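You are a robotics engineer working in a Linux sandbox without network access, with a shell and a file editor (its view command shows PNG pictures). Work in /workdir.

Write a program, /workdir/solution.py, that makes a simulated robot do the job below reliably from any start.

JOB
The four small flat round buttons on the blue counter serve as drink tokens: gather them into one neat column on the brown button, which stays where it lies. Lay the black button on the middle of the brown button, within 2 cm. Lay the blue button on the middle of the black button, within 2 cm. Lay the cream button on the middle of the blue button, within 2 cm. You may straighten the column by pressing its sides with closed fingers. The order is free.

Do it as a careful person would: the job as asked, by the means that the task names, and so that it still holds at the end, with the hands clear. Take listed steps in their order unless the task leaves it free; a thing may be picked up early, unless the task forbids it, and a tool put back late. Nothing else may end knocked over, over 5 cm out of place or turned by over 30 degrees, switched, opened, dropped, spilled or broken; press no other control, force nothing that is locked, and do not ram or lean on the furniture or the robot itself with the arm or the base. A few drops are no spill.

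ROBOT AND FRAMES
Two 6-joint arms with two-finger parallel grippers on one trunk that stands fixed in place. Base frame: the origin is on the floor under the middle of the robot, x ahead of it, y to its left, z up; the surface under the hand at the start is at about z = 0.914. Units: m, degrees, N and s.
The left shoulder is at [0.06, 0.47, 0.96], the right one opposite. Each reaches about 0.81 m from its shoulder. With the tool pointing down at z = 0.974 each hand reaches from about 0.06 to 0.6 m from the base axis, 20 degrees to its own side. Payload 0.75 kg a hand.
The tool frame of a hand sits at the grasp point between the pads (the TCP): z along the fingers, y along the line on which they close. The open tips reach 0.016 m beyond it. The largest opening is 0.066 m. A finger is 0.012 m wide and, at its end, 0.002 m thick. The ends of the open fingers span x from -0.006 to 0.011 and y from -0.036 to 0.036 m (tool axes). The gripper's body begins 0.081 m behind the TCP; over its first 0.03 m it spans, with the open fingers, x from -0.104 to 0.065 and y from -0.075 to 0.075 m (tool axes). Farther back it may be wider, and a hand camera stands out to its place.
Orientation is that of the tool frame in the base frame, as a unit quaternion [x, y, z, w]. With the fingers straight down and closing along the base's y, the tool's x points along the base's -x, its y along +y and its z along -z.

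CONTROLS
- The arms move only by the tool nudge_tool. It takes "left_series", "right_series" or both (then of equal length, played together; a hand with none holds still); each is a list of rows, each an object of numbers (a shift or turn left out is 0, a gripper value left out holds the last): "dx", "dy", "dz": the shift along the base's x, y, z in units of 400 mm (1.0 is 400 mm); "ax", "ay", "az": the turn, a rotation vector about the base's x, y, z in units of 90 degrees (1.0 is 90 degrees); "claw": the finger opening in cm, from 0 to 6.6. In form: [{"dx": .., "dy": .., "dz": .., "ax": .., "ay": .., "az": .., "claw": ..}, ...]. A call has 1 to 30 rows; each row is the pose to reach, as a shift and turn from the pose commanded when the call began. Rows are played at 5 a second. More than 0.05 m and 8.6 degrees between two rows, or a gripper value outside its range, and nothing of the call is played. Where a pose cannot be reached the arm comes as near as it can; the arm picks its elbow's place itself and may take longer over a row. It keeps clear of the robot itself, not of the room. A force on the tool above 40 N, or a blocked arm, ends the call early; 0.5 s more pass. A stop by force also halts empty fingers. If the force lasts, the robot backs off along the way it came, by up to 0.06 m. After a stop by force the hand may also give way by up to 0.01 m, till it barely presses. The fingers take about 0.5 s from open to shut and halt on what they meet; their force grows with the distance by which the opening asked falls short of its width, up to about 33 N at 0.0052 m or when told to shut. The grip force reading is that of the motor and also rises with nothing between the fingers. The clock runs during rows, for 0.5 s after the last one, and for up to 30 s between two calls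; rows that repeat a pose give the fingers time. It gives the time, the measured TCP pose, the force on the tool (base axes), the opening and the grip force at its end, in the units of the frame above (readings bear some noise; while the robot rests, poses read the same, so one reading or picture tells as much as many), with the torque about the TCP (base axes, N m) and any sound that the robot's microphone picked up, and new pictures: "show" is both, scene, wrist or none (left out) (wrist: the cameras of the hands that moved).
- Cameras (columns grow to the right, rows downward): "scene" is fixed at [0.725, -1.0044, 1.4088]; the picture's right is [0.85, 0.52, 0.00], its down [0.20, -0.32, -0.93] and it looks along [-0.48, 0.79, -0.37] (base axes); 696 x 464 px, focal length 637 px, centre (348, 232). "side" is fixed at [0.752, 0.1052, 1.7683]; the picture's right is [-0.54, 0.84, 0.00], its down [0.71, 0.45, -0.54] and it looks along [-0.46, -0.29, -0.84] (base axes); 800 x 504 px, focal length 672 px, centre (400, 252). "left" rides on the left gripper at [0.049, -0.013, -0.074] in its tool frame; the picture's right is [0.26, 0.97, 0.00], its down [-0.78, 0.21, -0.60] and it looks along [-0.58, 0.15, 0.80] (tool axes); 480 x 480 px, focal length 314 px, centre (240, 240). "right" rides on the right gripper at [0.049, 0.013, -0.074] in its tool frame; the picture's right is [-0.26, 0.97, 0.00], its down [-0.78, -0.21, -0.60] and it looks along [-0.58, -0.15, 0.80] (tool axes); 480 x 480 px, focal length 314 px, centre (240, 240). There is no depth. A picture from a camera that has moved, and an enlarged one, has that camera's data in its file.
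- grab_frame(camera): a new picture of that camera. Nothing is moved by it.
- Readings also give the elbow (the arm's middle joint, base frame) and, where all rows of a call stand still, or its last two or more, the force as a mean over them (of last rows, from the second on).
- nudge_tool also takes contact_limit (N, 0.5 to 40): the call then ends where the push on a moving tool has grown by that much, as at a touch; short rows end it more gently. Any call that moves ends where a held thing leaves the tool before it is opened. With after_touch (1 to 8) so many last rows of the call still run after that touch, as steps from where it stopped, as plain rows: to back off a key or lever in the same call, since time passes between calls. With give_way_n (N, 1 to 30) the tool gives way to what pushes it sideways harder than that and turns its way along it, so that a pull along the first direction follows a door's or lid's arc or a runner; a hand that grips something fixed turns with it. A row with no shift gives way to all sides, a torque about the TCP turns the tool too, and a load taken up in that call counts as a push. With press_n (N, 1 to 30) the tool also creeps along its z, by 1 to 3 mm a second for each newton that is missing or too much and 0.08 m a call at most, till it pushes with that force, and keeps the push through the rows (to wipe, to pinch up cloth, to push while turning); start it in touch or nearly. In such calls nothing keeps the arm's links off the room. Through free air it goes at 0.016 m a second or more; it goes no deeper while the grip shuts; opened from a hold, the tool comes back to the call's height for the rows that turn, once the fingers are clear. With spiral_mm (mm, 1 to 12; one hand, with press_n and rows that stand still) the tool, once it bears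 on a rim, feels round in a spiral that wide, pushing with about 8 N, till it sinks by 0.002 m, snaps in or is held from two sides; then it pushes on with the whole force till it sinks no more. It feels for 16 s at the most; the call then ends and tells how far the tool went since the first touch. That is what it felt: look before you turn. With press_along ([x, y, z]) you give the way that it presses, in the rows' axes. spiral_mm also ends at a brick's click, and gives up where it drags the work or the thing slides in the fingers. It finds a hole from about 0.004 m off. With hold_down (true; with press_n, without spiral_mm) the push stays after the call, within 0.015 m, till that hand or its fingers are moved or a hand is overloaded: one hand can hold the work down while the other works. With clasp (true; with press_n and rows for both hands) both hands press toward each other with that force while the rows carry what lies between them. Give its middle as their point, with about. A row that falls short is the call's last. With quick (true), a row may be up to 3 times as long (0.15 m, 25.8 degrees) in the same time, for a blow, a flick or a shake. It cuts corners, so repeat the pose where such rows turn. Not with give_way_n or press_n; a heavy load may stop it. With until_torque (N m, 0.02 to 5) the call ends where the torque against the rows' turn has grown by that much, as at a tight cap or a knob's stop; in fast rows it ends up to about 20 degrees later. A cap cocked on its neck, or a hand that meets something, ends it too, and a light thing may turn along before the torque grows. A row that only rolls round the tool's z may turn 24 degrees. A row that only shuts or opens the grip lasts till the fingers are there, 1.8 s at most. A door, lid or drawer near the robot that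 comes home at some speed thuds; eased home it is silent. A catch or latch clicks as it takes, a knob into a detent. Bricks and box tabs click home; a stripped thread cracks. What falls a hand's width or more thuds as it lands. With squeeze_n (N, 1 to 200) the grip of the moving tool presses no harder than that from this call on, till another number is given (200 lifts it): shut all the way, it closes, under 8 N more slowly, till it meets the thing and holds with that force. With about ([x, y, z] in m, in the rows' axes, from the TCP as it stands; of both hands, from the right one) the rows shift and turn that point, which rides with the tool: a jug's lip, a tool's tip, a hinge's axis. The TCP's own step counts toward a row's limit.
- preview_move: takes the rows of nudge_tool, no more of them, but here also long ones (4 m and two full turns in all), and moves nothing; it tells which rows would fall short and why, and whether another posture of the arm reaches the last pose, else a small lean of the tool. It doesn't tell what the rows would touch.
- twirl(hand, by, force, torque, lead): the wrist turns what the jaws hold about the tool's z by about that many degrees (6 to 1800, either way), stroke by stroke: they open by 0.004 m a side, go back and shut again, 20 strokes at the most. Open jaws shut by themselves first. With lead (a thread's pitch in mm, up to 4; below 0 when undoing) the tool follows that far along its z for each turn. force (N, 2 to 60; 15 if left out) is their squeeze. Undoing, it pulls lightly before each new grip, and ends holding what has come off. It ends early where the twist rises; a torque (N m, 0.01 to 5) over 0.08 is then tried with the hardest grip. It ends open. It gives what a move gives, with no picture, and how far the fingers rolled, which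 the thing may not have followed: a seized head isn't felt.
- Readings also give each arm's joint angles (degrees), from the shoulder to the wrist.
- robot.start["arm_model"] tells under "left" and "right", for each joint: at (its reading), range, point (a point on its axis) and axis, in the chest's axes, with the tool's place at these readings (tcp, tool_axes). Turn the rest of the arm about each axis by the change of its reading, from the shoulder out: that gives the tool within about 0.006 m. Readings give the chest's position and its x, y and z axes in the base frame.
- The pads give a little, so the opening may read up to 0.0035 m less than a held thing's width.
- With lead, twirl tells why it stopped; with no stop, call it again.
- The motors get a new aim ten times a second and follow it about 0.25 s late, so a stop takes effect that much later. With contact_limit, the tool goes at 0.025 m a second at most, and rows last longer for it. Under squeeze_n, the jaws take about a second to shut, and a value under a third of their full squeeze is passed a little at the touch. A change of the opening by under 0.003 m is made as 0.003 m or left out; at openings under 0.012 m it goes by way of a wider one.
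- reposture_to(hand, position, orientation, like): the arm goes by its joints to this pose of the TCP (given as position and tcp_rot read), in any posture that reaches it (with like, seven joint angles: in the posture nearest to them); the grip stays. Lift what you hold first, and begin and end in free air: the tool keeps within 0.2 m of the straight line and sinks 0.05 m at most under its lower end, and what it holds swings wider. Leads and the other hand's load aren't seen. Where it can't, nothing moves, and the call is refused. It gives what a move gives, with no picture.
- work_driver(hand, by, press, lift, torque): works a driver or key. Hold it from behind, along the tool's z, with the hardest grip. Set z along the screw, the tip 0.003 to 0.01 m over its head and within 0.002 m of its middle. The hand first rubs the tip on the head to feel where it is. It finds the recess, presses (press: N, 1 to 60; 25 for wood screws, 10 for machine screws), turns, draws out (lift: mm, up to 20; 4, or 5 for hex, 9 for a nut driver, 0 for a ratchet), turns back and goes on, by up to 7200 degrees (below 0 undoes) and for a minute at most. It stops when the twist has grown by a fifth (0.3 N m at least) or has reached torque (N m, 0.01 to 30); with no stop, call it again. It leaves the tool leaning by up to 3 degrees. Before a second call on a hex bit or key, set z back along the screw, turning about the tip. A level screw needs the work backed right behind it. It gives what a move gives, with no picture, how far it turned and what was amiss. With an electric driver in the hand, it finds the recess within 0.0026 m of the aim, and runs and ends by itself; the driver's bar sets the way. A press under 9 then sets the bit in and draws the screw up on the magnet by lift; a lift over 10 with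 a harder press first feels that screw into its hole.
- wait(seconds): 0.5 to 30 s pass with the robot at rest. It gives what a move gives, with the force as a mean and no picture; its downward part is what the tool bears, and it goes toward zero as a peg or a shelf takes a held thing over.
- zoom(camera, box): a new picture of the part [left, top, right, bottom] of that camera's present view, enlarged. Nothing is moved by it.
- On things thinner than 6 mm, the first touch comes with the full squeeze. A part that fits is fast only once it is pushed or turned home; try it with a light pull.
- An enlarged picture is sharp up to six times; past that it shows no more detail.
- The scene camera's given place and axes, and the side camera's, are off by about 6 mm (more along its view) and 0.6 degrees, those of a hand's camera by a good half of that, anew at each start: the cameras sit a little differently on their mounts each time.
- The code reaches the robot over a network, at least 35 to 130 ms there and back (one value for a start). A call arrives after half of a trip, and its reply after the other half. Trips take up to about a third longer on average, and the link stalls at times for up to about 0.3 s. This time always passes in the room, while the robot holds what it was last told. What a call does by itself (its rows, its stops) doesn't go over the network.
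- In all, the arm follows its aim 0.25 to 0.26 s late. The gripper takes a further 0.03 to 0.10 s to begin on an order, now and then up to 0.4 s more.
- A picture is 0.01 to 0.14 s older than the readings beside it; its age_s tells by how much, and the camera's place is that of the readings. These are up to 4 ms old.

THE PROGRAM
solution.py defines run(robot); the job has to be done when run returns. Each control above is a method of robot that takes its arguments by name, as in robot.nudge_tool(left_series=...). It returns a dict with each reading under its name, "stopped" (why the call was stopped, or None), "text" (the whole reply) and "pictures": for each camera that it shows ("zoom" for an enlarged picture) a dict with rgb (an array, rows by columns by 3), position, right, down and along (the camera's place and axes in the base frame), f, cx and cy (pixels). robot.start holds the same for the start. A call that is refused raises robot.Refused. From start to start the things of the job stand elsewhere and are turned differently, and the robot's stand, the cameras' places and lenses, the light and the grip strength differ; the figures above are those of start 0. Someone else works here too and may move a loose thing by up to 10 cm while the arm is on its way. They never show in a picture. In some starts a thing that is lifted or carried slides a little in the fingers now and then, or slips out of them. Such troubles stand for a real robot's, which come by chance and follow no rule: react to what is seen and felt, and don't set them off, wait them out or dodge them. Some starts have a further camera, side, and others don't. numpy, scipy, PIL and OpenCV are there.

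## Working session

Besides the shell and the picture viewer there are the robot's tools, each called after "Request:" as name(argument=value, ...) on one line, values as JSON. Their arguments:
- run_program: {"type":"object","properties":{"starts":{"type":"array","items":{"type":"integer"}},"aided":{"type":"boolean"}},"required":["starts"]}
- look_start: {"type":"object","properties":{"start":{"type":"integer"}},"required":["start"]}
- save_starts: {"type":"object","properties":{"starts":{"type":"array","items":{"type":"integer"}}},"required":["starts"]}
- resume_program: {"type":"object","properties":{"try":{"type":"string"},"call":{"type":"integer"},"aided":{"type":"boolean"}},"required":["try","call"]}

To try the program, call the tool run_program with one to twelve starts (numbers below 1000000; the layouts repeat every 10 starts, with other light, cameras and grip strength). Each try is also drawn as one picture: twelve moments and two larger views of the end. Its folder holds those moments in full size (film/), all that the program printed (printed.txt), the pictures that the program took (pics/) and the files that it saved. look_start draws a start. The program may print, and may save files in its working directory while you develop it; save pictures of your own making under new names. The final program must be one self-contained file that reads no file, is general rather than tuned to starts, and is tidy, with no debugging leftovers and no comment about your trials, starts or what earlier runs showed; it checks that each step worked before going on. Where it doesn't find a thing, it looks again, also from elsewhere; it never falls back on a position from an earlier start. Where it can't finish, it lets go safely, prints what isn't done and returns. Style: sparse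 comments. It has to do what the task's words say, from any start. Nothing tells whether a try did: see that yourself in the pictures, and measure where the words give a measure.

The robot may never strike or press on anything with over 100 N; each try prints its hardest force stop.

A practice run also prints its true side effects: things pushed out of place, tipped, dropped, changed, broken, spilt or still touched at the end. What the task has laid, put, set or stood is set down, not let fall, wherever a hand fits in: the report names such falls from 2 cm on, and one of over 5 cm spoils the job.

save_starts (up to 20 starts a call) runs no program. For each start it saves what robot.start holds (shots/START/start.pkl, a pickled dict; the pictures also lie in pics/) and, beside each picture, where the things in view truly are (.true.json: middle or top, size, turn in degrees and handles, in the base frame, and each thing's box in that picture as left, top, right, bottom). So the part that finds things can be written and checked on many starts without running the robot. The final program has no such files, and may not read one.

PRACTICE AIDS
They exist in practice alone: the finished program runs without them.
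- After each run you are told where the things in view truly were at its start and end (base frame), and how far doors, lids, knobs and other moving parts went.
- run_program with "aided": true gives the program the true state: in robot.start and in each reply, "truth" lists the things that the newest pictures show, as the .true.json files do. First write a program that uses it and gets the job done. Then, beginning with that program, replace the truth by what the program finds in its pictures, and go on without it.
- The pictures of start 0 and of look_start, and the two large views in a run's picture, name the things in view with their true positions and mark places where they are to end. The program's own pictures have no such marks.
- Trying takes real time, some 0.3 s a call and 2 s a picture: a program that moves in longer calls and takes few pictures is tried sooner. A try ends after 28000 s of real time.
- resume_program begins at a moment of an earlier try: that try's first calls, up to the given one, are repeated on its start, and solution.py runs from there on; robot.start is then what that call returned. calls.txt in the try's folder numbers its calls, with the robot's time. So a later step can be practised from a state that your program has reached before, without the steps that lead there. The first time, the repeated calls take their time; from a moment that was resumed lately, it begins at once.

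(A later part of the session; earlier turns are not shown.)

View /workdir/view/m_side.jpg

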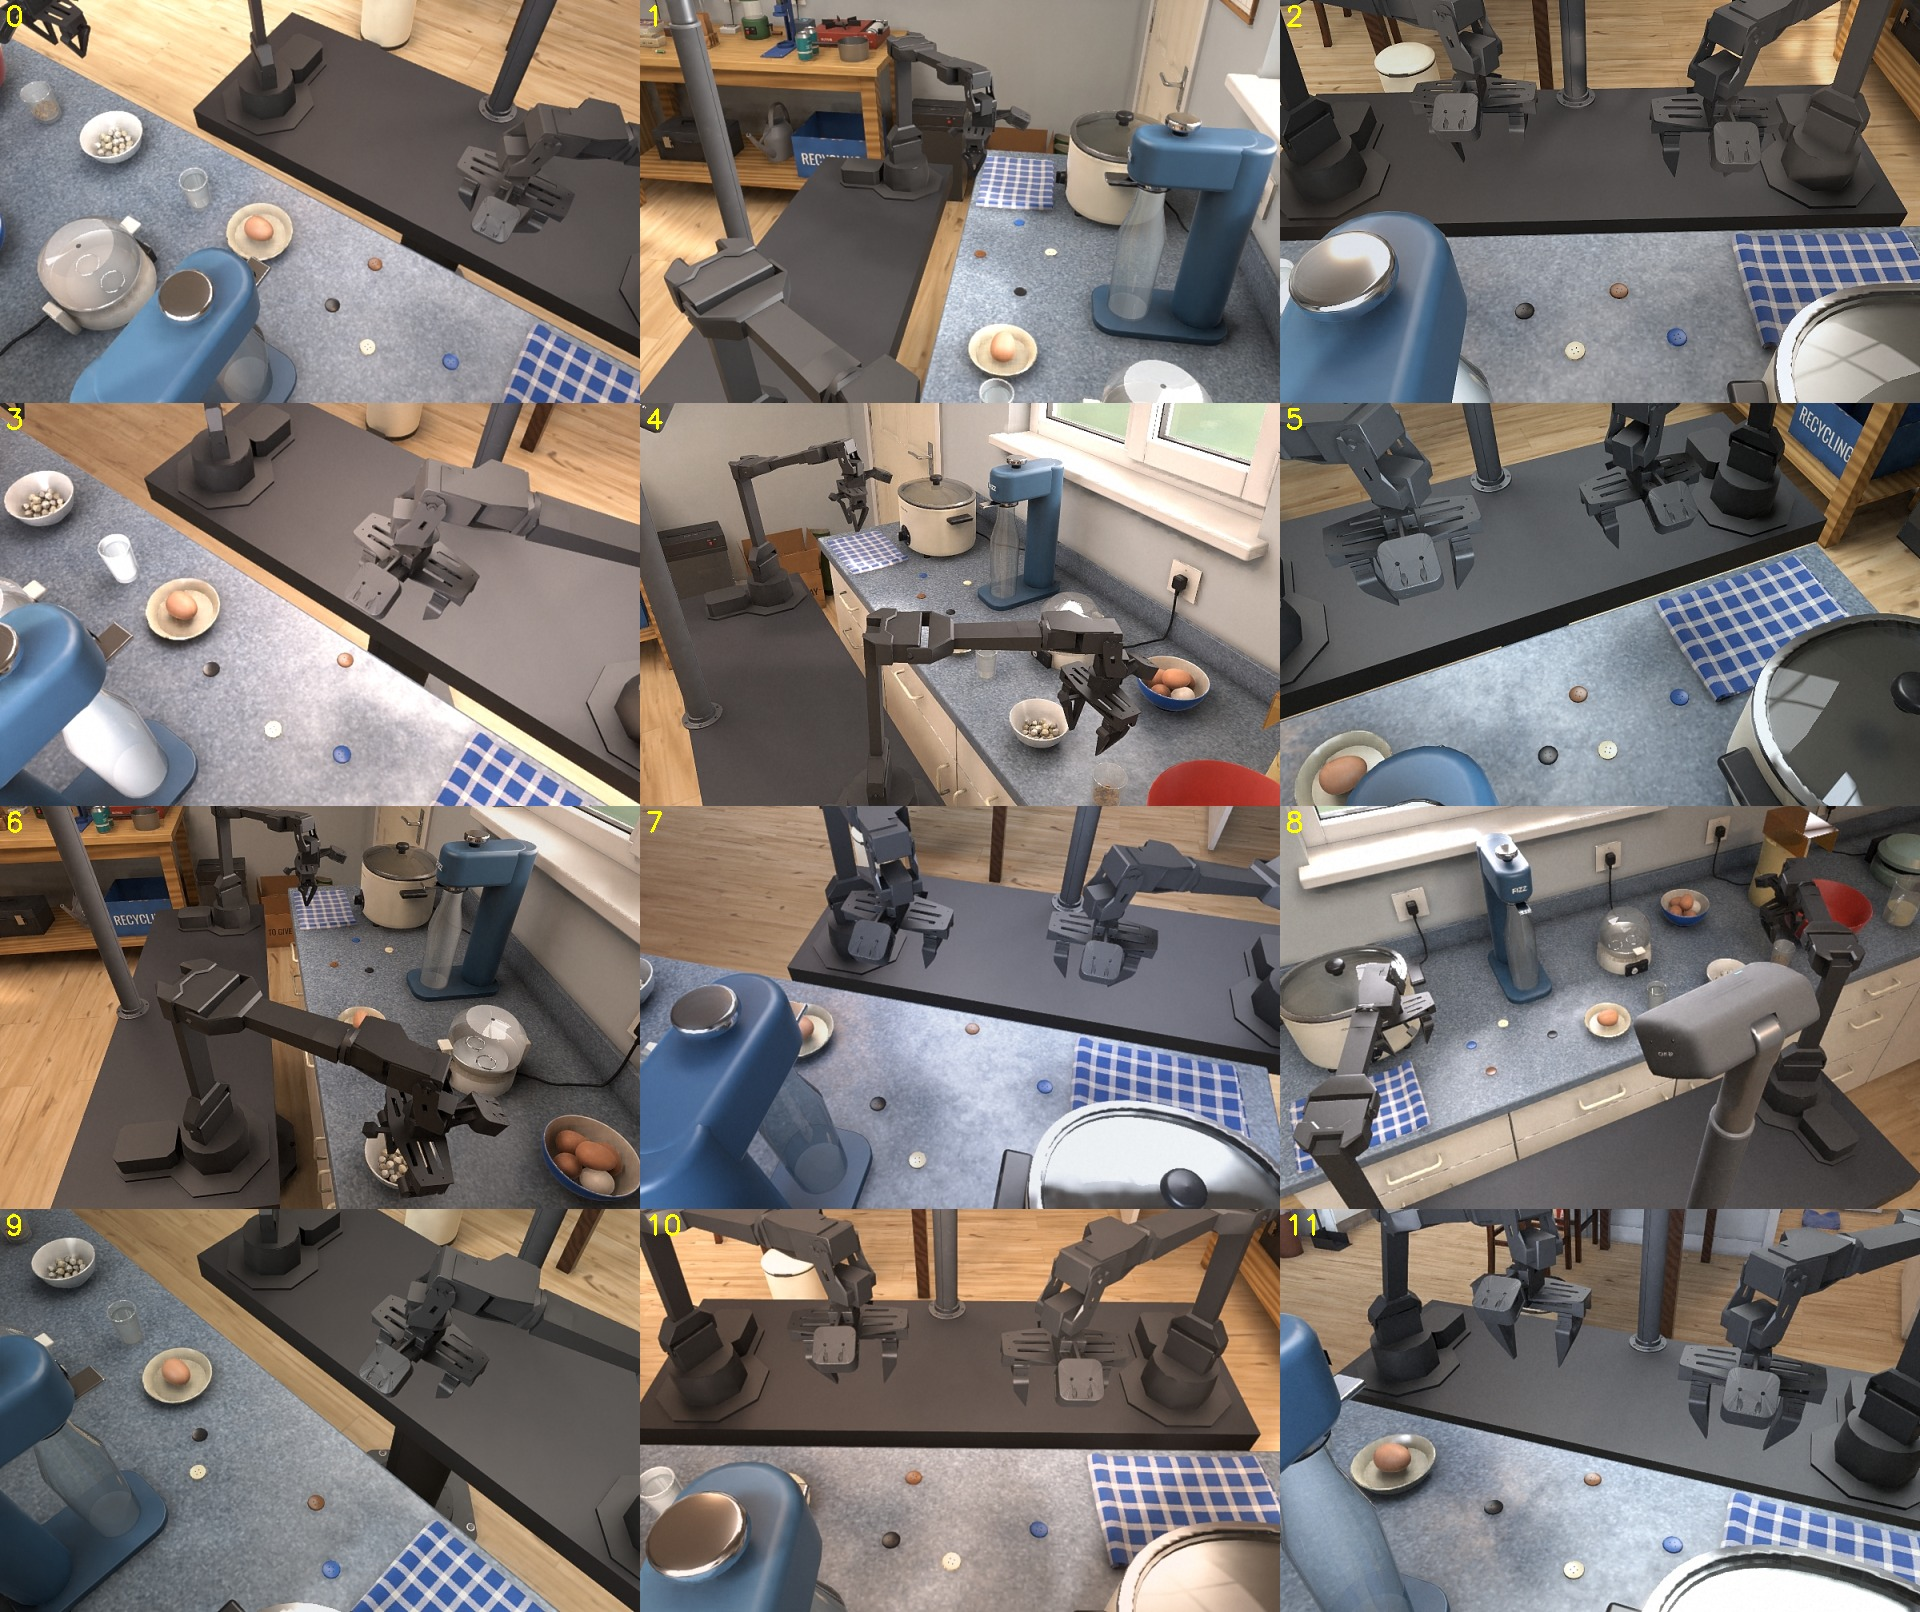

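View /workdir/view/m_scene.jpg

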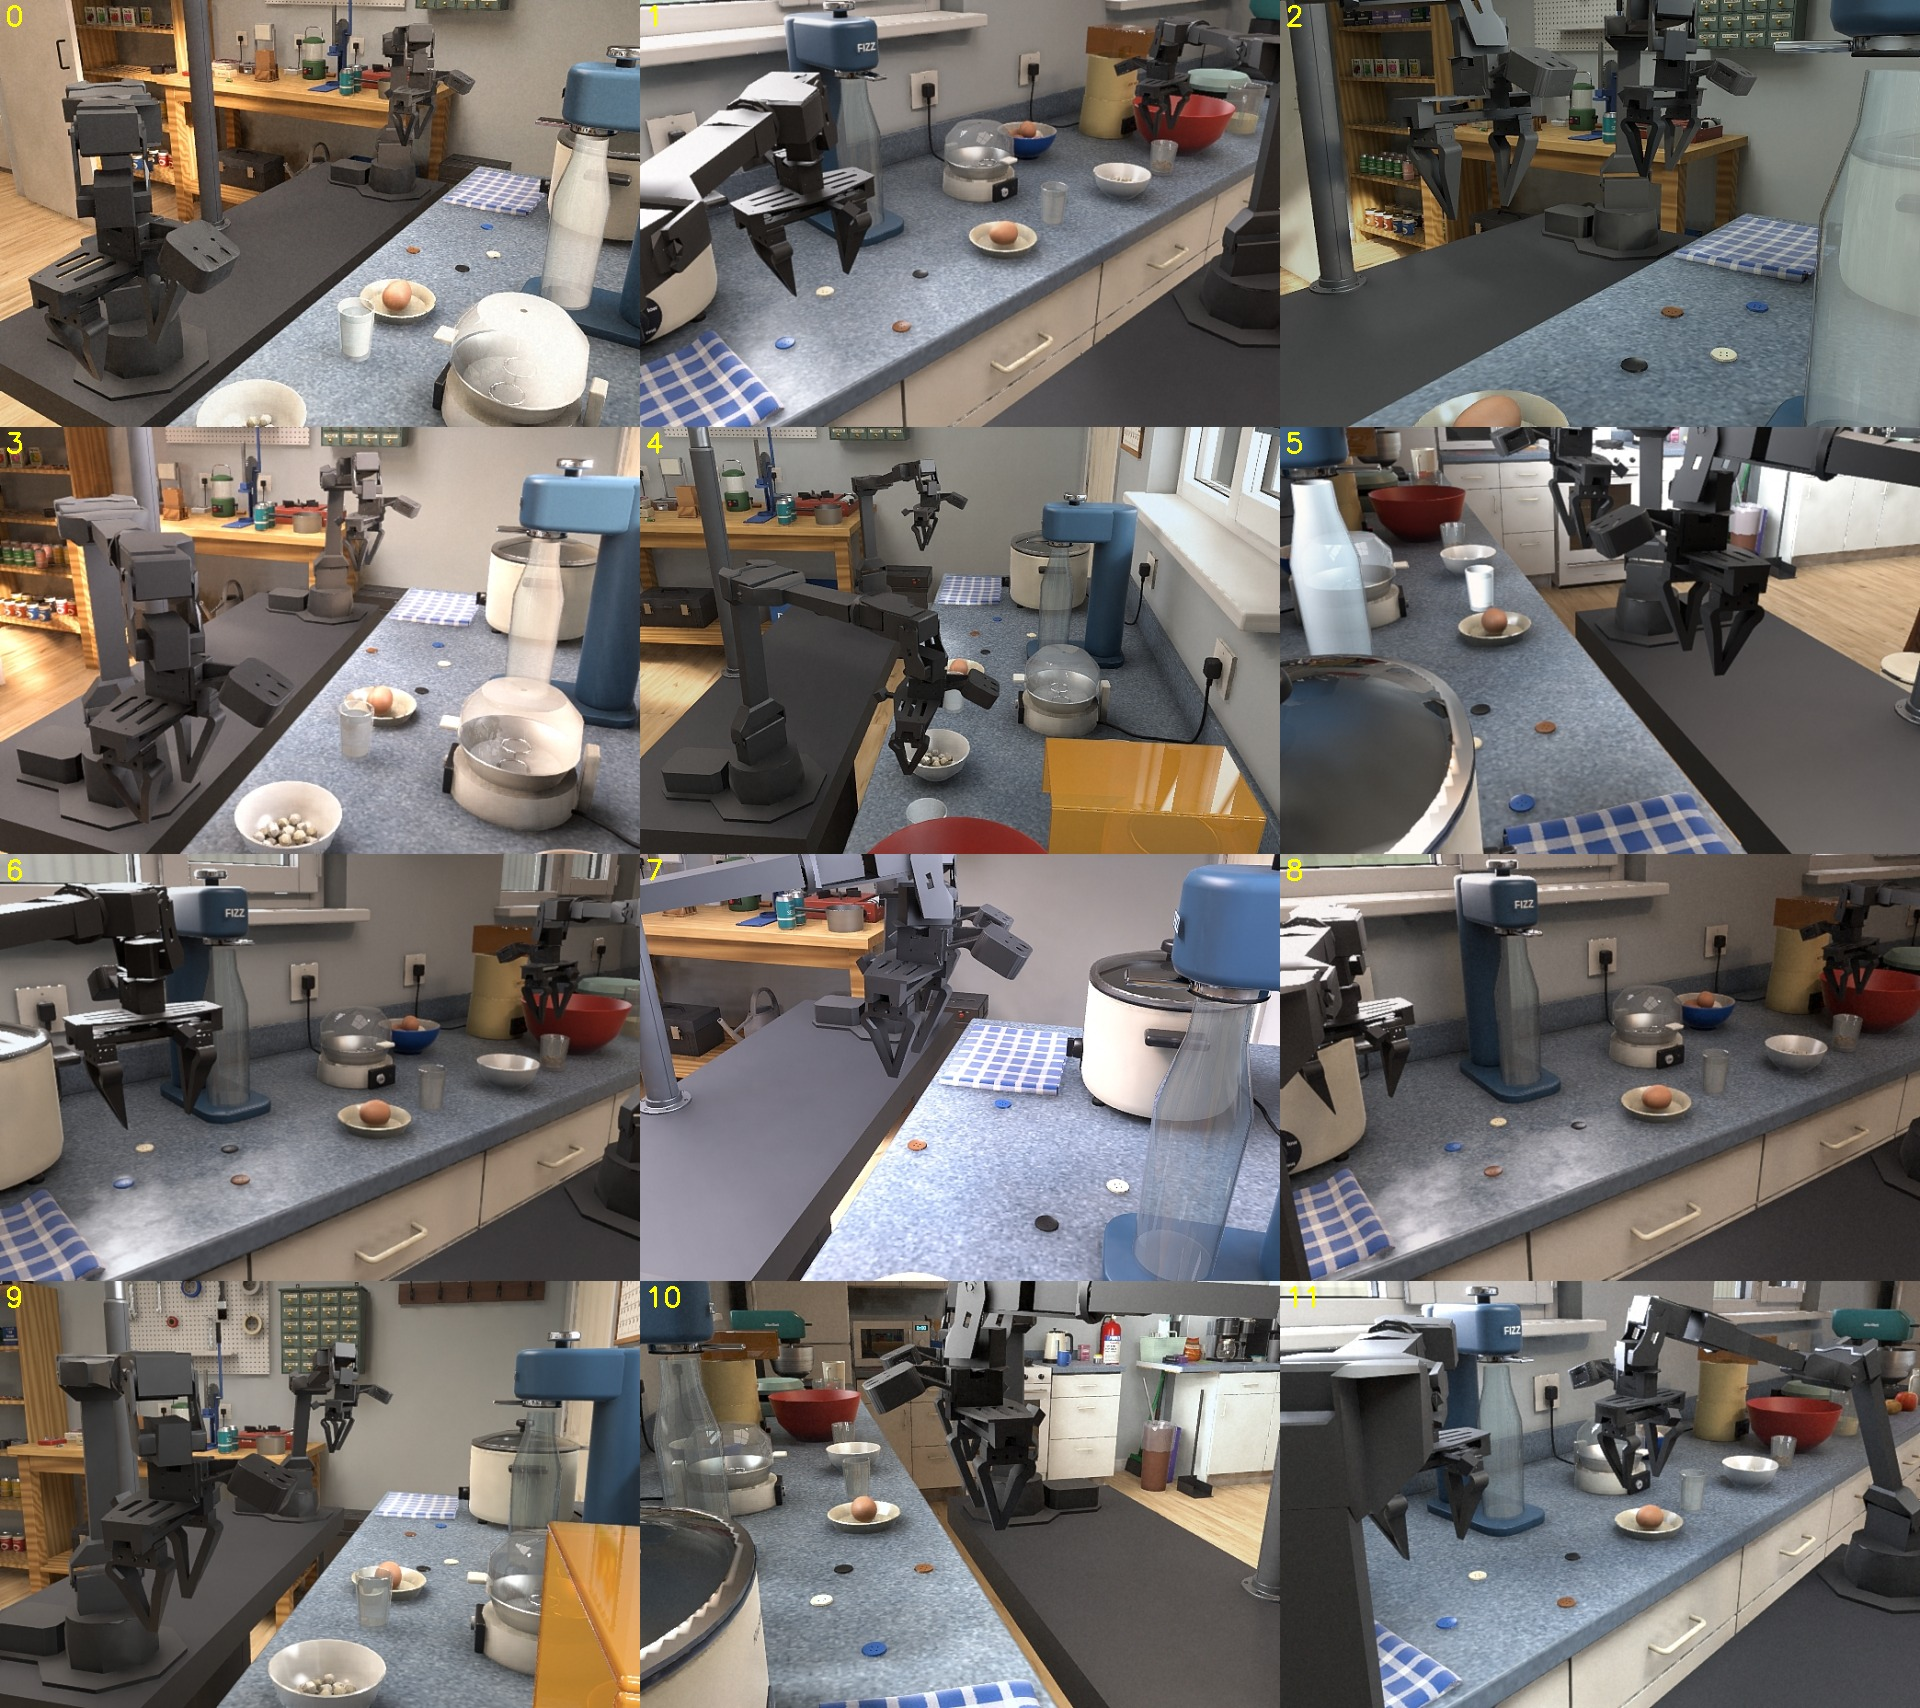

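View /workdir/view/m_left.jpg

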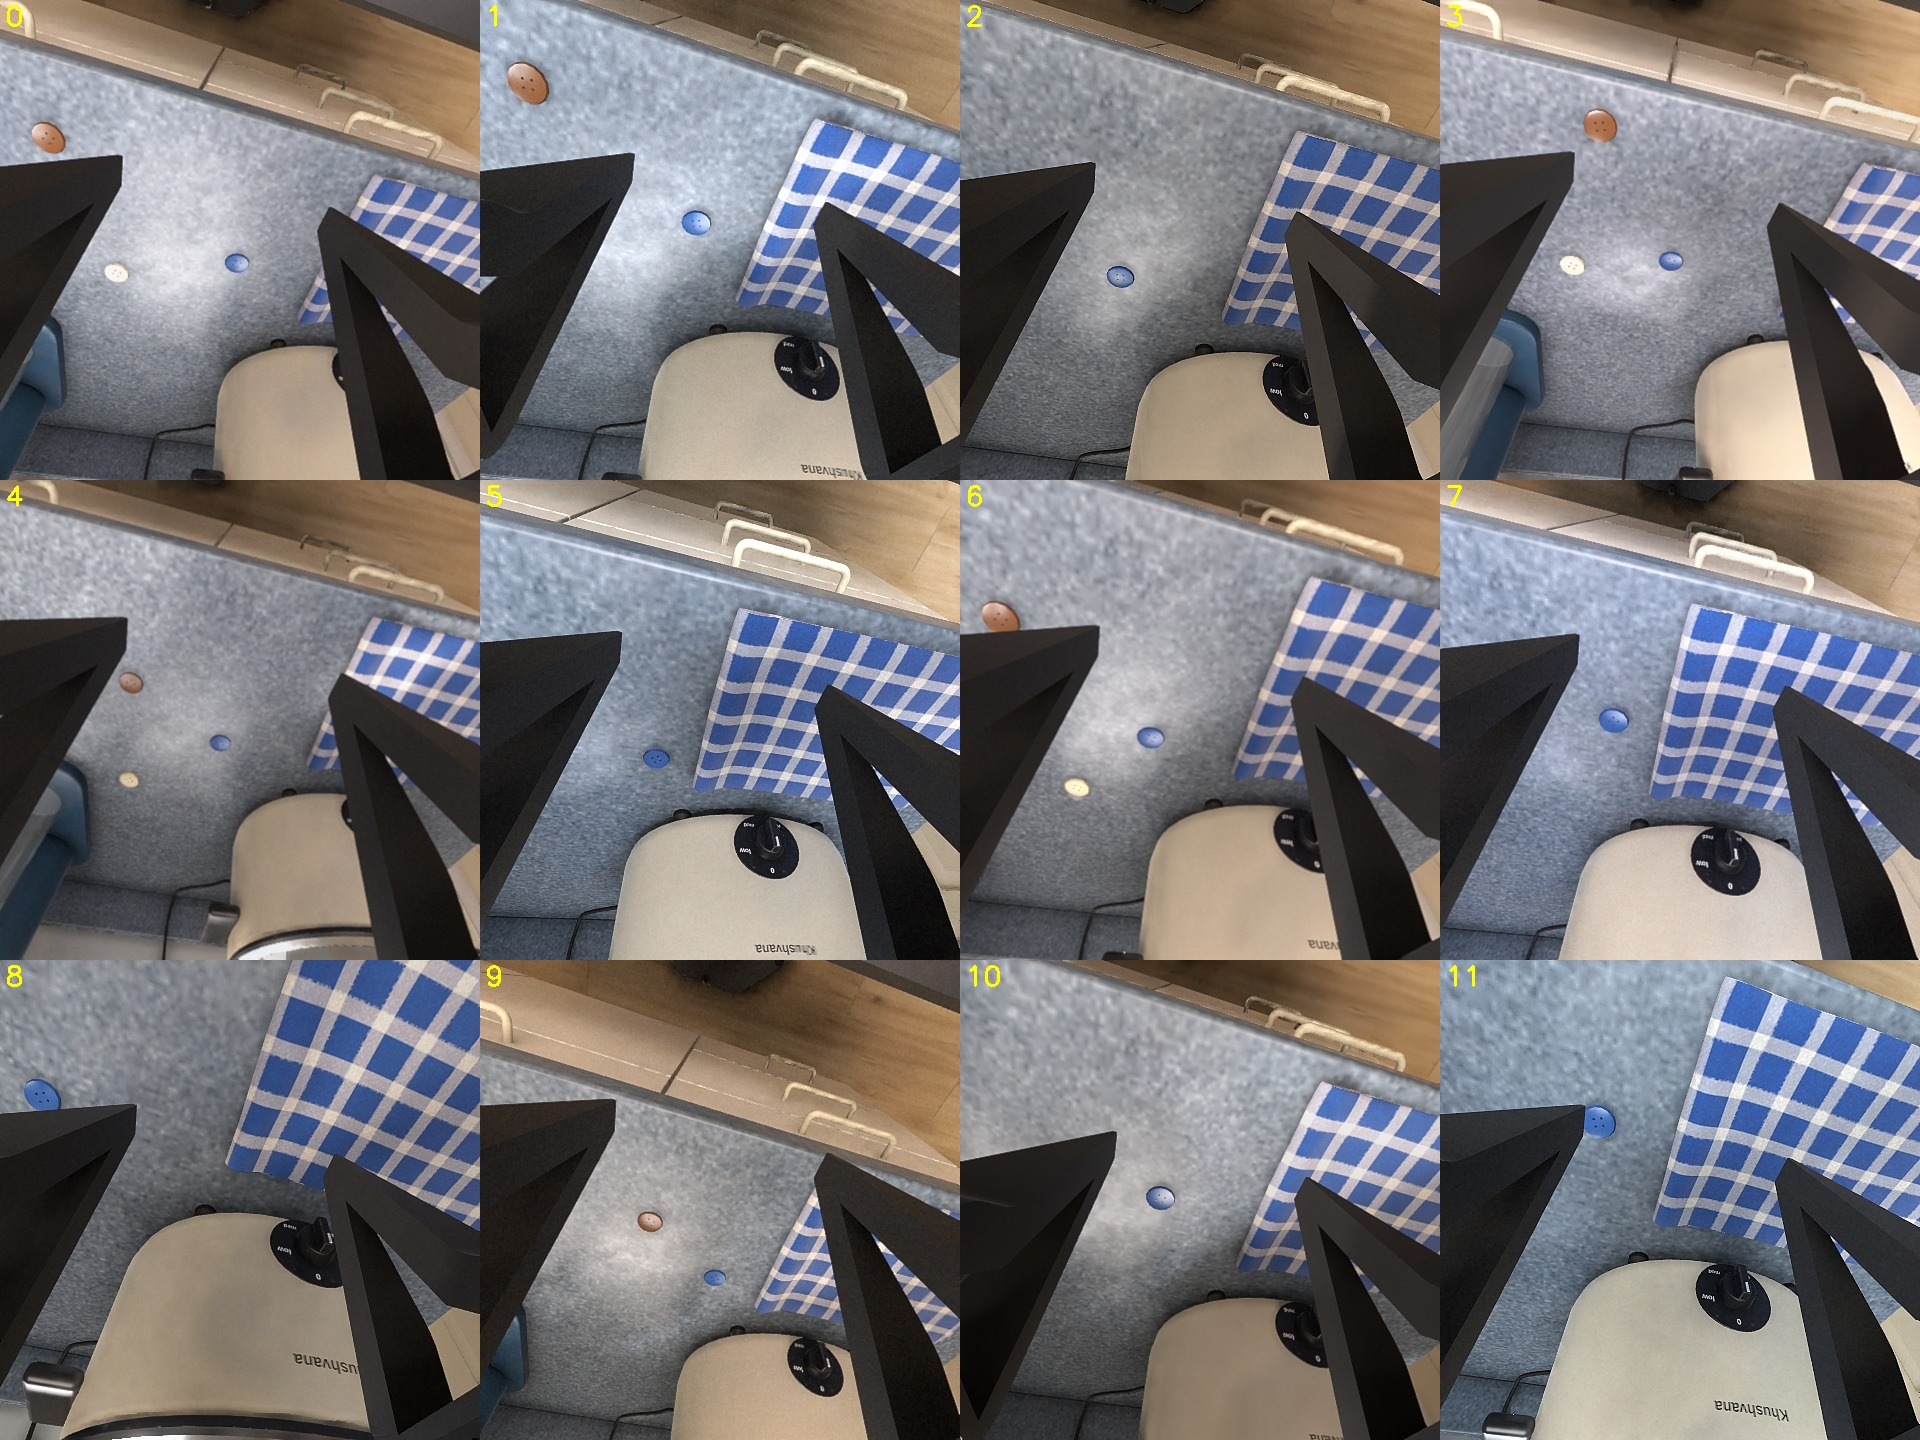

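```bash
cd /workdir; cat > tools/base.py <<'E'
import numpy as np, cv2, pickle
from scipy.spatial.transform import Rotation as Rot
np.set_printoptions(precision=4, suppress=True, linewidth=160)
SH={'left':np.array([0.06,0.47,0.96]),'right':np.array([0.06,-0.47,0.96])}
def orient(yaw,pitch):
    return (Rot.from_euler('z',yaw,degrees=True)*Rot.from_euler('y',180-pitch,degrees=True)).as_matrix()
def radial(hand,p):
    d=np.asarray(p)[:2]-SH[hand][:2]; return np.degrees(np.arctan2(d[1],d[0]))
class A:
    def __init__(s,robot,hand,log):
        s.r=robot; s.h=hand; s.last=robot.start; s.log=log
        s.cp=s.p.copy(); s.cR=s.R.copy()
    @property
    def p(s): return np.array(s.last[s.h+'_position'])
    @property
    def R(s): return Rot.from_quat(s.last[s.h+'_tcp_rot']).as_matrix()
    def go(s,p=None,R=None,claw=None,step=0.03,hold=1,show=None,tag='',**kw):
        p=s.cp if p is None else np.array(p,float); R=s.cR if R is None else R
        d=p-s.cp; w=Rot.from_matrix(R@s.cR.T).as_rotvec(degrees=True)
        n=int(max(1,np.ceil(np.linalg.norm(d)/step),np.ceil(np.linalg.norm(w)/7)))
        rows=[]
        for i in list(range(1,n+1))+[n]*hold:
            a=d*i/n/0.4; b=w*i/n/90
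            r=dict(dx=a[0],dy=a[1],dz=a[2],ax=b[0],ay=b[1],az=b[2])
            r={k:float(v) for k,v in r.items()}
            if claw is not None: r['claw']=claw
            rows.append(r)
        if show: kw['show']=show
        s.last=s.r.nudge_tool(**{s.h+'_series':rows},**kw)
        s.cp=p; s.cR=R
        L=s.last
        e=Rot.from_matrix(s.R@R.T).as_rotvec(degrees=True)
        print(f"{tag:10s} t={L['t']:.1f} cmd={p} err={np.round((s.p-p)*1000,1)} rerr={np.round(e,1)} F={L[s.h+'_force']} w={L[s.h+'_width']} g={L[s.h+'_grasp_force']} stop={L['stopped']}")
        s.log.append(dict(tag=tag,hand=s.h,cp=p,cR=R,reply=L))
        return L
E
cat tools/base.py > solution.py; cat >> solution.py <<'E'
def run(robot):
    log=[]
    a=A(robot,'left',log)
    b=np.array([0.426,0.152,0.914])
    yaw=radial('left',b); R=orient(yaw,15)
    print(robot.preview_move(left_series=[dict(dx=0.6,dy=-0.4,dz=-0.4)])['text'])
    a.go(b+[0,0,0.15],R,show='wrist',tag='hi')
    print(a.last['text'])
    a.go(b+[0,0,0.10],R,show='wrist',tag='mid')
    a.go(b+[0,0,0.06],R,show='wrist',tag='low')
    for w in (5.0,4.0,2.6,0):
        a.go(claw=w,hold=3,show='wrist',tag='claw')
    a.go(claw=4.2,hold=3,tag='claw')
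    p0=a.cp.copy()
    for ax in range(3):
        for k in (2,4,6,8,6,4,2,0,-2,-4,-6,-4,-2,0):
            d=np.zeros(3); d[ax]=k/1000
            a.go(p0+d,tag=f'st{ax} {k}')
    a.go(b+[0,0,0.045],show='wrist',tag='lower')
    z=robot.zoom(camera='left',box=[160,100,320,260]); log.append(dict(tag='zoom',reply=z)); print(z['text'])
    for h in (0.035,0.03,0.026,0.022,0.018,0.014,0.010,0.006,0.002,-0.002):
        a.go(b+[0,0,h],show='wrist',tag=f'h{h}',hold=2)
    a.go(claw=0,hold=3,show='wrist',tag='close')
    a.go(b+[0,0,0.05],show='both',tag='lift')
    print(a.last['text'])
    pickle.dump(log,open('log.pkl','wb'))
E
```

```text
(no output)
```

Request:
run_program(starts=[0], aided=true)

```text
start 0: the program ran to its end; ended at 73 s after 65 calls; force stops 0; side effects: coat button is still touched; picture: runs/002_start0/film.png
truly, at the start (base frame, m): coat button middle [0.445, -0.058, 0.916], turned 11.0 degrees; coat button middle [0.339, -0.034, 0.916], turned -119.0 degrees; coat button middle [0.426, 0.152, 0.916], turned -105.0 degrees; coat button middle [0.476, 0.028, 0.916], turned -112.0 degrees; cup of popcorn kernels middle [0.4, -0.79, 0.949], turned 90.0 degrees; snack bowl middle [0.39, -0.6, 0.94], turned 90.0 degrees; big popcorn bowl middle [0.462, -0.98, 0.974], turned 90.0 degrees; slow cooker heat dial middle [0.503, 0.33, 0.966], turned to 210.0 degrees (shut 210.0, open 0.0); tea towel middle [0.391, 0.38, 0.917], its own corners [[0.486, 0.518, 0.915], [0.48, 0.519, 0.917], [0.48, 0.509, 0.918], [0.483, 0.507, 0.919]], 27% lying open; small measuring beaker middle [0.4, -0.38, 0.952], turned 90.0 degrees; egg middle [0.669, -0.651, 0.948], turned -161.0 degrees; egg middle [0.703, -0.657, 0.981], turned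 -42.0 degrees; egg middle [0.702, -0.68, 0.949], turned 89.0 degrees; cereal bowl middle [0.7, -0.65, 0.948], turned 90.0 degrees; egg middle [0.7, -0.618, 0.954], turned -33.0 degrees; egg middle [0.4, -0.24, 0.939], turned 90.0 degrees
truly, at the end (base frame, m): coat button middle [0.445, -0.058, 0.916], turned 11.0 degrees; coat button middle [0.339, -0.034, 0.916], turned -119.0 degrees; coat button middle [0.423, 0.152, 0.937], turned -108.0 degrees; coat button middle [0.476, 0.028, 0.916], turned -112.0 degrees; cup of popcorn kernels middle [0.4, -0.79, 0.949], turned 90.0 degrees; slow cooker heat dial middle [0.503, 0.33, 0.966], turned to 210.0 degrees (shut 210.0, open 0.0); snack bowl middle [0.39, -0.6, 0.94], turned 90.0 degrees; tea towel middle [0.391, 0.38, 0.917], its own corners [[0.486, 0.518, 0.915], [0.48, 0.519, 0.917], [0.48, 0.509, 0.918], [0.483, 0.507, 0.919]], 27% lying open; slow cooker middle [0.633, 0.33, 1.004], turned -90.0 degrees; slow cooker lid middle [0.633, 0.33, 1.119], turned -90.0 degrees; big popcorn bowl middle [0.462, -0.98, 0.974], turned 90.0 degrees; soda flask middle [0.625, -0.1, 1.063], turned 90.0 degrees; small measuring beaker middle [0.4, -0.38, 0.952], turned 90.0 degrees; egg middle [0.669, -0.651, 0.948], turned -161.0 degrees; egg middle [0.703, -0.657, 0.981], turned -42.0 degrees; egg middle [0.702, -0.68, 0.949], turned 89.0 degrees
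truly, parts that move: slow cooker heat dial turns from 210 (shut) to 0 (open) degrees: 210 at the start, 210 to 210 on the way, 210 at the end; soda maker sealing collar slides from 0 (shut) to 8 (open) mm: 0 at the start, 0 to 0 on the way, 0 at the end
.0 stop=None
lower      t=57.4 cmd=[0.426 0.152 0.959] err=[-1.3  1.6  5.2] rerr=[-0.6  0.7 -0.4] F=[3.1, -4.0, 6.8] w=0.0418 g=0.0 stop=None
3.00 times; it has an f, cx and cy of its own
h0.035     t=58.8 cmd=[0.426 0.152 0.949] err=[-1.3  1.8  6.7] rerr=[-0.7  0.5 -0.2] F=[1.6, -1.7, 6.2] w=0.0418 g=0.0 stop=None
h0.03      t=60.0 cmd=[0.426 0.152 0.944] err=[-1.3  1.9  6.1] rerr=[-0.7  0.5 -0.2] F=[2.3, -2.0, 7.4] w=0.0418 g=0.0 stop=None
h0.026     t=61.3 cmd=[0.426 0.152 0.94 ] err=[-1.2  1.8  6.3] rerr=[-0.7  0.5 -0.2] F=[2.9, -1.1, 7.0] w=0.0418 g=0.1 stop=None
h0.022     t=62.5 cmd=[0.426 0.152 0.936] err=[-0.9  1.5  6.2] rerr=[-0.7  0.4 -0.2] F=[2.6, -1.2, 7.2] w=0.0418 g=0.0 stop=None
h0.018     t=63.8 cmd=[0.426 0.152 0.932] err=[-0.8  1.5  6.5] rerr=[-0.7  0.4 -0.2] F=[1.1, -2.8, 6.6] w=0.0418 g=0.1 stop=None
h0.014     t=65.0 cmd=[0.426 0.152 0.928] err=[-0.6  1.3  6.2] rerr=[-0.7  0.4 -0.2] F=[1.8, -2.0, 6.3] w=0.0418 g=0.0 stop=None
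h0.01      t=66.2 cmd=[0.426 0.152 0.924] err=[-1.2  1.8  7.5] rerr=[-0.7  0.4 -0.3] F=[1.0, -0.1, 11.0] w=0.0418 g=0.1 stop=None
h0.006     t=67.5 cmd=[0.426 0.152 0.92 ] err=[-1.   1.8 11.4] rerr=[-0.7  0.4 -0.3] F=[3.2, -2.4, 17.1] w=0.0418 g=0.0 stop=None
h0.002     t=68.7 cmd=[0.426 0.152 0.916] err=[-0.9  1.8 15.3] rerr=[-1.   0.  -0.2] F=[0.1, -0.4, 21.2] w=0.0418 g=0.0 stop=None
h-0.002    t=69.9 cmd=[0.426 0.152 0.912] err=[-0.8  1.8 19.3] rerr=[-1.3 -0.2 -0. ] F=[-1.2, 1.2, 24.7] w=0.0418 g=0.0 stop=None
close      t=71.6 cmd=[0.426 0.152 0.912] err=[ 4.7  5.1 19.2] rerr=[-1.3 -0.7  0.1] F=[0.7, 4.8, 17.7] w=0.0229 g=33.5 stop=None
lift       t=73.0 cmd=[0.426 0.152 0.964] err=[ -2.3   2.2 -12.8] rerr=[ 0.7  2.  -0.1] F=[-3.3, 3.3, -9.1] w=0.0229 g=33.1 stop=None
t: 73.0
left_position: [0.4237, 0.1542, 0.9512]
left_tcp_rot: [0.348, 0.931, -0.046, 0.104]
left_force: [-3.3, 3.3, -9.1]
left_moment: [-0.08, -0.27, 0.01]
left_width: 0.0229
left_grasp_force: 33.1
left_joint angles: [40.6, 17.8, 0.0, 88.0, 1.1, 61.3, -0.9]
left_elbow: [0.1731, 0.3729, 1.2269]
right_position: [0.3406, -0.7037, 1.0953]
right_tcp_rot: [0.001, 1.0, 0.012, -0.014]
right_force: [-0.6, -0.7, 0.1]
right_moment: [-0.02, 0.0, 0.01]
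right_width: 0.066
right_grasp_force: 0.0
right_joint angles: [-39.8, 3.0, 0.0, 79.7, 0.0, 99.5, -39.7]
right_elbow: [0.1181, -0.518, 1.2569]
left joints allow a turn about the tool's z of: [170.0, -170.0]
chest position: [-0.0001, 0.0001, 0.96]
chest axes: [[1.0, 0.0, 0.0], [0.0, 1.0, 0.0], [0.0, 0.0, 1.0]]
```

```bash
cd /workdir; ls runs/002_start0 runs/002_start0/pics | head -80; head -100 runs/002_start0/printed.txt | grep -v '^right\|^chest' | cut -c1-170
```

```text
runs/002_start0:
calls.txt
film
film.png
log.pkl
pics
printed.txt
solution.py

runs/002_start0/pics:
000_left.json
000_left.png
000_right.json
000_right.png
000_scene.json
000_scene.png
000_side.json
000_side.png
002_left.json
002_left.png
003_left.json
003_left.png
004_left.json
004_left.png
005_left.json
005_left.png
007_left.json
007_left.png
008_left.json
008_left.png
009_left.json
009_left.png
062_left.json
062_left.png
063_zoom.json
063_zoom.png
064_left.json
064_left.png
065_left.json
065_left.png
067_left.json
067_left.png
068_left.json
068_left.png
069_left.json
069_left.png
070_left.json
070_left.png
071_left.json
071_left.png
073_left.json
073_left.png
074_left.json
074_left.png
075_left.json
075_left.png
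076_left.json
076_left.png
078_left.json
078_left.png
078_scene.json
078_scene.png
left hand would fall short: row 1 (row 1: the arm is stretched; short by 0.17 m and 0.0 degrees; no clear posture reaches the last pose from here)
hi         t=2.4 cmd=[0.426 0.152 1.064] err=[-1.5  0.3  6.5] rerr=[-0.7  0.3 -0.2] F=[1.5, -2.7, 7.6] w=0.066 g=0.0 stop=None
t: 2.4
left_position: [0.4245, 0.1523, 1.0705]
left_tcp_rot: [0.348, 0.928, -0.052, 0.122]
left_force: [1.5, -2.7, 7.6]
left_moment: [0.35, 0.28, 0.04]
left_width: 0.066
left_grasp_force: 0.0
left_joint angles: [40.7, 14.5, 0.0, 70.3, 0.8, 80.1, -0.4]
left_elbow: [0.1609, 0.3829, 1.236]
left joints allow a turn about the tool's z of: [170.0, -170.0]
mid        t=3.6 cmd=[0.426 0.152 1.014] err=[-1.6  0.7  3.9] rerr=[-0.6  0.5 -0.3] F=[2.7, -3.3, 7.0] w=0.066 g=0.0 stop=None
low        t=4.9 cmd=[0.426 0.152 0.974] err=[-1.8  2.5  5.8] rerr=[-0.6  0.3 -0.4] F=[1.4, -2.5, 7.5] w=0.066 g=0.1 stop=None
claw       t=6.5 cmd=[0.426 0.152 0.974] err=[-1.4  2.6  4.7] rerr=[-0.6  0.3 -0.4] F=[0.8, -1.3, 6.8] w=0.0499 g=0.2 stop=None
claw       t=8.2 cmd=[0.426 0.152 0.974] err=[-1.7  2.6  4.2] rerr=[-0.6  0.4 -0.4] F=[0.3, -0.4, 6.3] w=0.04 g=0.0 stop=None
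claw       t=9.8 cmd=[0.426 0.152 0.974] err=[-1.7  2.9  3.8] rerr=[-0.6  0.5 -0.5] F=[-1.2, 1.2, 3.4] w=0.026 g=0.0 stop=None
claw       t=11.4 cmd=[0.426 0.152 0.974] err=[-2.   3.2  3.4] rerr=[-0.5  0.5 -0.4] F=[-2.1, 0.3, 3.3] w=0.0 g=25.8 stop=None
claw       t=13.1 cmd=[0.426 0.152 0.974] err=[-2.1  3.2  3.1] rerr=[-0.5  0.5 -0.4] F=[-3.5, 2.5, 1.5] w=0.0418 g=0.1 stop=None
st0 2      t=14.2 cmd=[0.428 0.152 0.974] err=[-3.7  3.8  2.1] rerr=[-0.4  0.8 -0.5] F=[-12.2, 9.6, -3.9] w=0.0418 g=0.0 stop=None
st0 4      t=15.2 cmd=[0.43  0.152 0.974] err=[-3.8  3.7  1.4] rerr=[-0.3  0.9 -0.4] F=[-14.5, 10.9, -4.4] w=0.0418 g=0.1 stop=None
st0 6      t=16.2 cmd=[0.432 0.152 0.974] err=[-4.1  3.6  1.4] rerr=[-0.3  0.8 -0.3] F=[-14.1, 11.8, -5.0] w=0.0418 g=0.2 stop=None
st0 8      t=17.3 cmd=[0.434 0.152 0.974] err=[-3.9  3.4  1.1] rerr=[-0.3  0.8 -0.3] F=[-14.9, 11.5, -5.1] w=0.0418 g=0.1 stop=None
st0 6      t=18.3 cmd=[0.432 0.152 0.974] err=[-1.9  3.5  1.2] rerr=[-0.3  0.8 -0.3] F=[-6.4, 5.2, -1.9] w=0.0418 g=0.0 stop=None
st0 4      t=19.4 cmd=[0.43  0.152 0.974] err=[-0.8  2.6  1.3] rerr=[-0.3  0.9 -0.4] F=[-1.9, 1.9, 1.2] w=0.0418 g=0.1 stop=None
st0 2      t=20.4 cmd=[0.428 0.152 0.974] err=[0.  2.4 0.2] rerr=[-0.2  1.1 -0.5] F=[6.9, -6.2, 5.2] w=0.0418 g=0.1 stop=None
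st0 0      t=21.4 cmd=[0.426 0.152 0.974] err=[-0.2  2.4 -1.7] rerr=[-0.1  1.3 -0.4] F=[8.8, -6.8, 4.3] w=0.0418 g=0.1 stop=None
st0 -2     t=22.4 cmd=[0.424 0.152 0.974] err=[-0.8  1.6 -4.1] rerr=[ 0.1  1.6 -0.4] F=[9.9, -8.8, 4.1] w=0.0418 g=0.1 stop=None
st0 -4     t=23.4 cmd=[0.422 0.152 0.974] err=[-0.4  1.5 -6.3] rerr=[ 0.2  1.7 -0.4] F=[12.2, -9.4, 3.0] w=0.0418 g=0.0 stop=None
st0 -6     t=24.6 cmd=[0.42  0.152 0.974] err=[-0.4  2.  -8.3] rerr=[ 0.4  2.  -0.4] F=[14.3, -10.3, 2.4] w=0.0418 g=0.0 stop=None
st0 -4     t=25.6 cmd=[0.422 0.152 0.974] err=[-2.5  2.  -8.3] rerr=[ 0.4  2.  -0.4] F=[7.0, -5.1, -0.9] w=0.0418 g=0.1 stop=None
st0 -2     t=26.6 cmd=[0.424 0.152 0.974] err=[-3.6  2.4 -8.1] rerr=[ 0.3  1.9 -0.3] F=[-5.3, 3.4, -5.6] w=0.0418 g=0.0 stop=None
st0 0      t=27.6 cmd=[0.426 0.152 0.974] err=[-4.4  2.9 -7. ] rerr=[ 0.4  1.7 -0.3] F=[-7.3, 5.3, -5.5] w=0.0418 g=0.1 stop=None
st1 2      t=28.7 cmd=[0.426 0.154 0.974] err=[-3.5  1.8 -6.7] rerr=[ 0.4  1.7 -0.3] F=[0.5, -0.8, -1.7] w=0.0418 g=0.0 stop=None
st1 4      t=29.7 cmd=[0.426 0.156 0.974] err=[-1.9  1.6 -6.6] rerr=[ 0.4  1.6 -0.4] F=[7.6, -7.4, 2.0] w=0.0418 g=0.1 stop=None
st1 6      t=30.7 cmd=[0.426 0.158 0.974] err=[-1.1  0.9 -7.2] rerr=[ 0.4  1.6 -0.3] F=[11.4, -10.6, 3.3] w=0.0418 g=0.0 stop=None
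st1 8      t=31.7 cmd=[0.426 0.16  0.974] err=[-0.9  0.4 -8.2] rerr=[ 0.5  1.8 -0.3] F=[12.7, -11.9, 3.3] w=0.0418 g=0.1 stop=None
st1 6      t=32.7 cmd=[0.426 0.158 0.974] err=[-0.9  2.5 -8.1] rerr=[ 0.5  1.8 -0.3] F=[6.9, -5.3, -0.4] w=0.0418 g=0.0 stop=None
st1 4      t=33.7 cmd=[0.426 0.156 0.974] err=[-1.5  4.  -8.1] rerr=[ 0.5  1.7 -0.4] F=[-4.2, 2.4, -3.9] w=0.0418 g=0.1 stop=None
st1 2      t=34.8 cmd=[0.426 0.154 0.974] err=[-2.6  3.6 -6.9] rerr=[ 0.3  1.6 -0.4] F=[-6.4, 7.4, -6.1] w=0.0418 g=0.0 stop=None
st1 0      t=35.8 cmd=[0.426 0.152 0.974] err=[-2.1  3.6 -4. ] rerr=[-0.   1.5 -0.4] F=[-8.3, 7.7, -7.7] w=0.0418 g=0.1 stop=None
st1 -2     t=36.8 cmd=[0.426 0.15  0.974] err=[-2.6  3.3 -3.1] rerr=[-0.1  1.3 -0.4] F=[-9.8, 9.2, -6.2] w=0.0418 g=0.1 stop=None
st1 -4     t=37.9 cmd=[0.426 0.148 0.974] err=[-2.   4.  -0.4] rerr=[-0.3  1.1 -0.5] F=[-10.9, 10.4, -6.1] w=0.0418 g=0.1 stop=None
st1 -6     t=38.9 cmd=[0.426 0.146 0.974] err=[-2.2  4.   0.8] rerr=[-0.5  0.9 -0.4] F=[-13.3, 11.8, -5.2] w=0.0418 g=0.0 stop=None
st1 -4     t=39.9 cmd=[0.426 0.148 0.974] err=[-2.1  1.9  1. ] rerr=[-0.5  0.9 -0.4] F=[-7.9, 6.6, -2.3] w=0.0418 g=0.1 stop=None
st1 -2     t=41.0 cmd=[0.426 0.15  0.974] err=[-1.2  0.8  0.9] rerr=[-0.4  0.9 -0.2] F=[2.4, -3.6, 5.1] w=0.0418 g=0.1 stop=None
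st1 0      t=42.0 cmd=[0.426 0.152 0.974] err=[-1.2  1.1 -1. ] rerr=[-0.2  1.1 -0.3] F=[8.5, -6.8, 4.1] w=0.0418 g=0.0 stop=None
st2 2      t=43.0 cmd=[0.426 0.152 0.976] err=[-1.4  1.3 -3.1] rerr=[-0.2  1.2 -0.3] F=[-1.9, 1.7, -2.2] w=0.0418 g=0.0 stop=None
st2 4      t=44.0 cmd=[0.426 0.152 0.978] err=[-2.4  2.2 -5.5] rerr=[ 0.1  1.5 -0.3] F=[-6.1, 4.7, -6.1] w=0.0418 g=0.1 stop=None
st2 6      t=45.0 cmd=[0.426 0.152 0.98 ] err=[-2.6  2.4 -7.3] rerr=[ 0.2  1.5 -0.3] F=[-4.4, 4.1, -5.9] w=0.0418 g=0.0 stop=None
st2 8      t=46.1 cmd=[0.426 0.152 0.982] err=[-2.5  2.3 -7.4] rerr=[ 0.2  1.6 -0.3] F=[-7.2, 6.0, -7.1] w=0.0418 g=0.0 stop=None
st2 6      t=47.1 cmd=[0.426 0.152 0.98 ] err=[-2.3  2.2 -5.1] rerr=[ 0.2  1.5 -0.3] F=[-2.2, 3.1, -0.5] w=0.0418 g=0.1 stop=None
st2 4      t=48.1 cmd=[0.426 0.152 0.978] err=[-1.9  1.9 -3. ] rerr=[ 0.   1.4 -0.3] F=[0.2, -0.7, 0.8] w=0.0418 g=0.0 stop=None
st2 2      t=49.1 cmd=[0.426 0.152 0.976] err=[-1.2  0.9 -1.3] rerr=[-0.2  1.2 -0.3] F=[6.8, -7.5, 5.3] w=0.0418 g=0.0 stop=None
st2 0      t=50.1 cmd=[0.426 0.152 0.974] err=[-0.8  1.3 -0.1] rerr=[-0.2  1.1 -0.3] F=[7.5, -5.7, 4.4] w=0.0418 g=0.1 stop=None
st2 -2     t=51.2 cmd=[0.426 0.152 0.972] err=[-1.5  1.8 -0.7] rerr=[-0.2  1.2 -0.3] F=[2.5, -3.3, 2.5] w=0.0418 g=0.0 stop=None
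st2 -4     t=52.2 cmd=[0.426 0.152 0.97 ] err=[-1.1  1.6  1.1] rerr=[-0.2  1.  -0.3] F=[6.6, -5.6, 5.2] w=0.0418 g=0.0 stop=None
st2 -6     t=53.2 cmd=[0.426 0.152 0.968] err=[-0.9  1.2  2.7] rerr=[-0.4  1.  -0.4] F=[5.3, -4.7, 5.3] w=0.0418 g=0.1 stop=None
st2 -4     t=54.2 cmd=[0.426 0.152 0.97 ] err=[-1.4  1.8 -0.4] rerr=[-0.2  1.  -0.3] F=[7.2, -5.2, 4.9] w=0.0418 g=0.1 stop=None
st2 -2     t=55.3 cmd=[0.426 0.152 0.972] err=[-1.5  1.9 -2.5] rerr=[-0.2  1.  -0.3] F=[-0.3, 0.6, -1.3] w=0.0418 g=0.0 stop=None
st2 0      t=56.3 cmd=[0.426 0.152 0.974] err=[-2.4  2.7 -4.7] rerr=[ 0.   1.4 -0.3] F=[-5.6, 4.0, -4.3] w=0.0418 g=0.0 stop=None
lower      t=57.4 cmd=[0.426 0.152 0.959] err=[-1.3  1.6  5.2] rerr=[-0.6  0.7 -0.4] F=[3.1, -4.0, 6.8] w=0.0418 g=0.0 stop=None
3.00 times; it has an f, cx and cy of its own
h0.035     t=58.8 cmd=[0.426 0.152 0.949] err=[-1.3  1.8  6.7] rerr=[-0.7  0.5 -0.2] F=[1.6, -1.7, 6.2] w=0.0418 g=0.0 stop=None
h0.03      t=60.0 cmd=[0.426 0.152 0.944] err=[-1.3  1.9  6.1] rerr=[-0.7  0.5 -0.2] F=[2.3, -2.0, 7.4] w=0.0418 g=0.0 stop=None
h0.026     t=61.3 cmd=[0.426 0.152 0.94 ] err=[-1.2  1.8  6.3] rerr=[-0.7  0.5 -0.2] F=[2.9, -1.1, 7.0] w=0.0418 g=0.1 stop=None
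h0.022     t=62.5 cmd=[0.426 0.152 0.936] err=[-0.9  1.5  6.2] rerr=[-0.7  0.4 -0.2] F=[2.6, -1.2, 7.2] w=0.0418 g=0.0 stop=None
h0.018     t=63.8 cmd=[0.426 0.152 0.932] err=[-0.8  1.5  6.5] rerr=[-0.7  0.4 -0.2] F=[1.1, -2.8, 6.6] w=0.0418 g=0.1 stop=None
h0.014     t=65.0 cmd=[0.426 0.152 0.928] err=[-0.6  1.3  6.2] rerr=[-0.7  0.4 -0.2] F=[1.8, -2.0, 6.3] w=0.0418 g=0.0 stop=None
h0.01      t=66.2 cmd=[0.426 0.152 0.924] err=[-1.2  1.8  7.5] rerr=[-0.7  0.4 -0.3] F=[1.0, -0.1, 11.0] w=0.0418 g=0.1 stop=None
h0.006     t=67.5 cmd=[0.426 0.152 0.92 ] err=[-1.   1.8 11.4] rerr=[-0.7  0.4 -0.3] F=[3.2, -2.4, 17.1] w=0.0418 g=0.0 stop=None
h0.002     t=68.7 cmd=[0.426 0.152 0.916] err=[-0.9  1.8 15.3] rerr=[-1.   0.  -0.2] F=[0.1, -0.4, 21.2] w=0.0418 g=0.0 stop=None
h-0.002    t=69.9 cmd=[0.426 0.152 0.912] err=[-0.8  1.8 19.3] rerr=[-1.3 -0.2 -0. ] F=[-1.2, 1.2, 24.7] w=0.0418 g=0.0 stop=None
close      t=71.6 cmd=[0.426 0.152 0.912] err=[ 4.7  5.1 19.2] rerr=[-1.3 -0.7  0.1] F=[0.7, 4.8, 17.7] w=0.0229 g=33.5 stop=None
lift       t=73.0 cmd=[0.426 0.152 0.964] err=[ -2.3   2.2 -12.8] rerr=[ 0.7  2.  -0.1] F=[-3.3, 3.3, -9.1] w=0.0229 g=33.1 stop=None
t: 73.0
left_position: [0.4237, 0.1542, 0.9512]
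left_tcp_rot: [0.348, 0.931, -0.046, 0.104]
left_force: [-3.3, 3.3, -9.1]
left_moment: [-0.08, -0.27, 0.01]
left_width: 0.0229
left_grasp_force: 33.1
left_joint angles: [40.6, 17.8, 0.0, 88.0, 1.1, 61.3, -0.9]
left_elbow: [0.1731, 0.3729, 1.2269]
```

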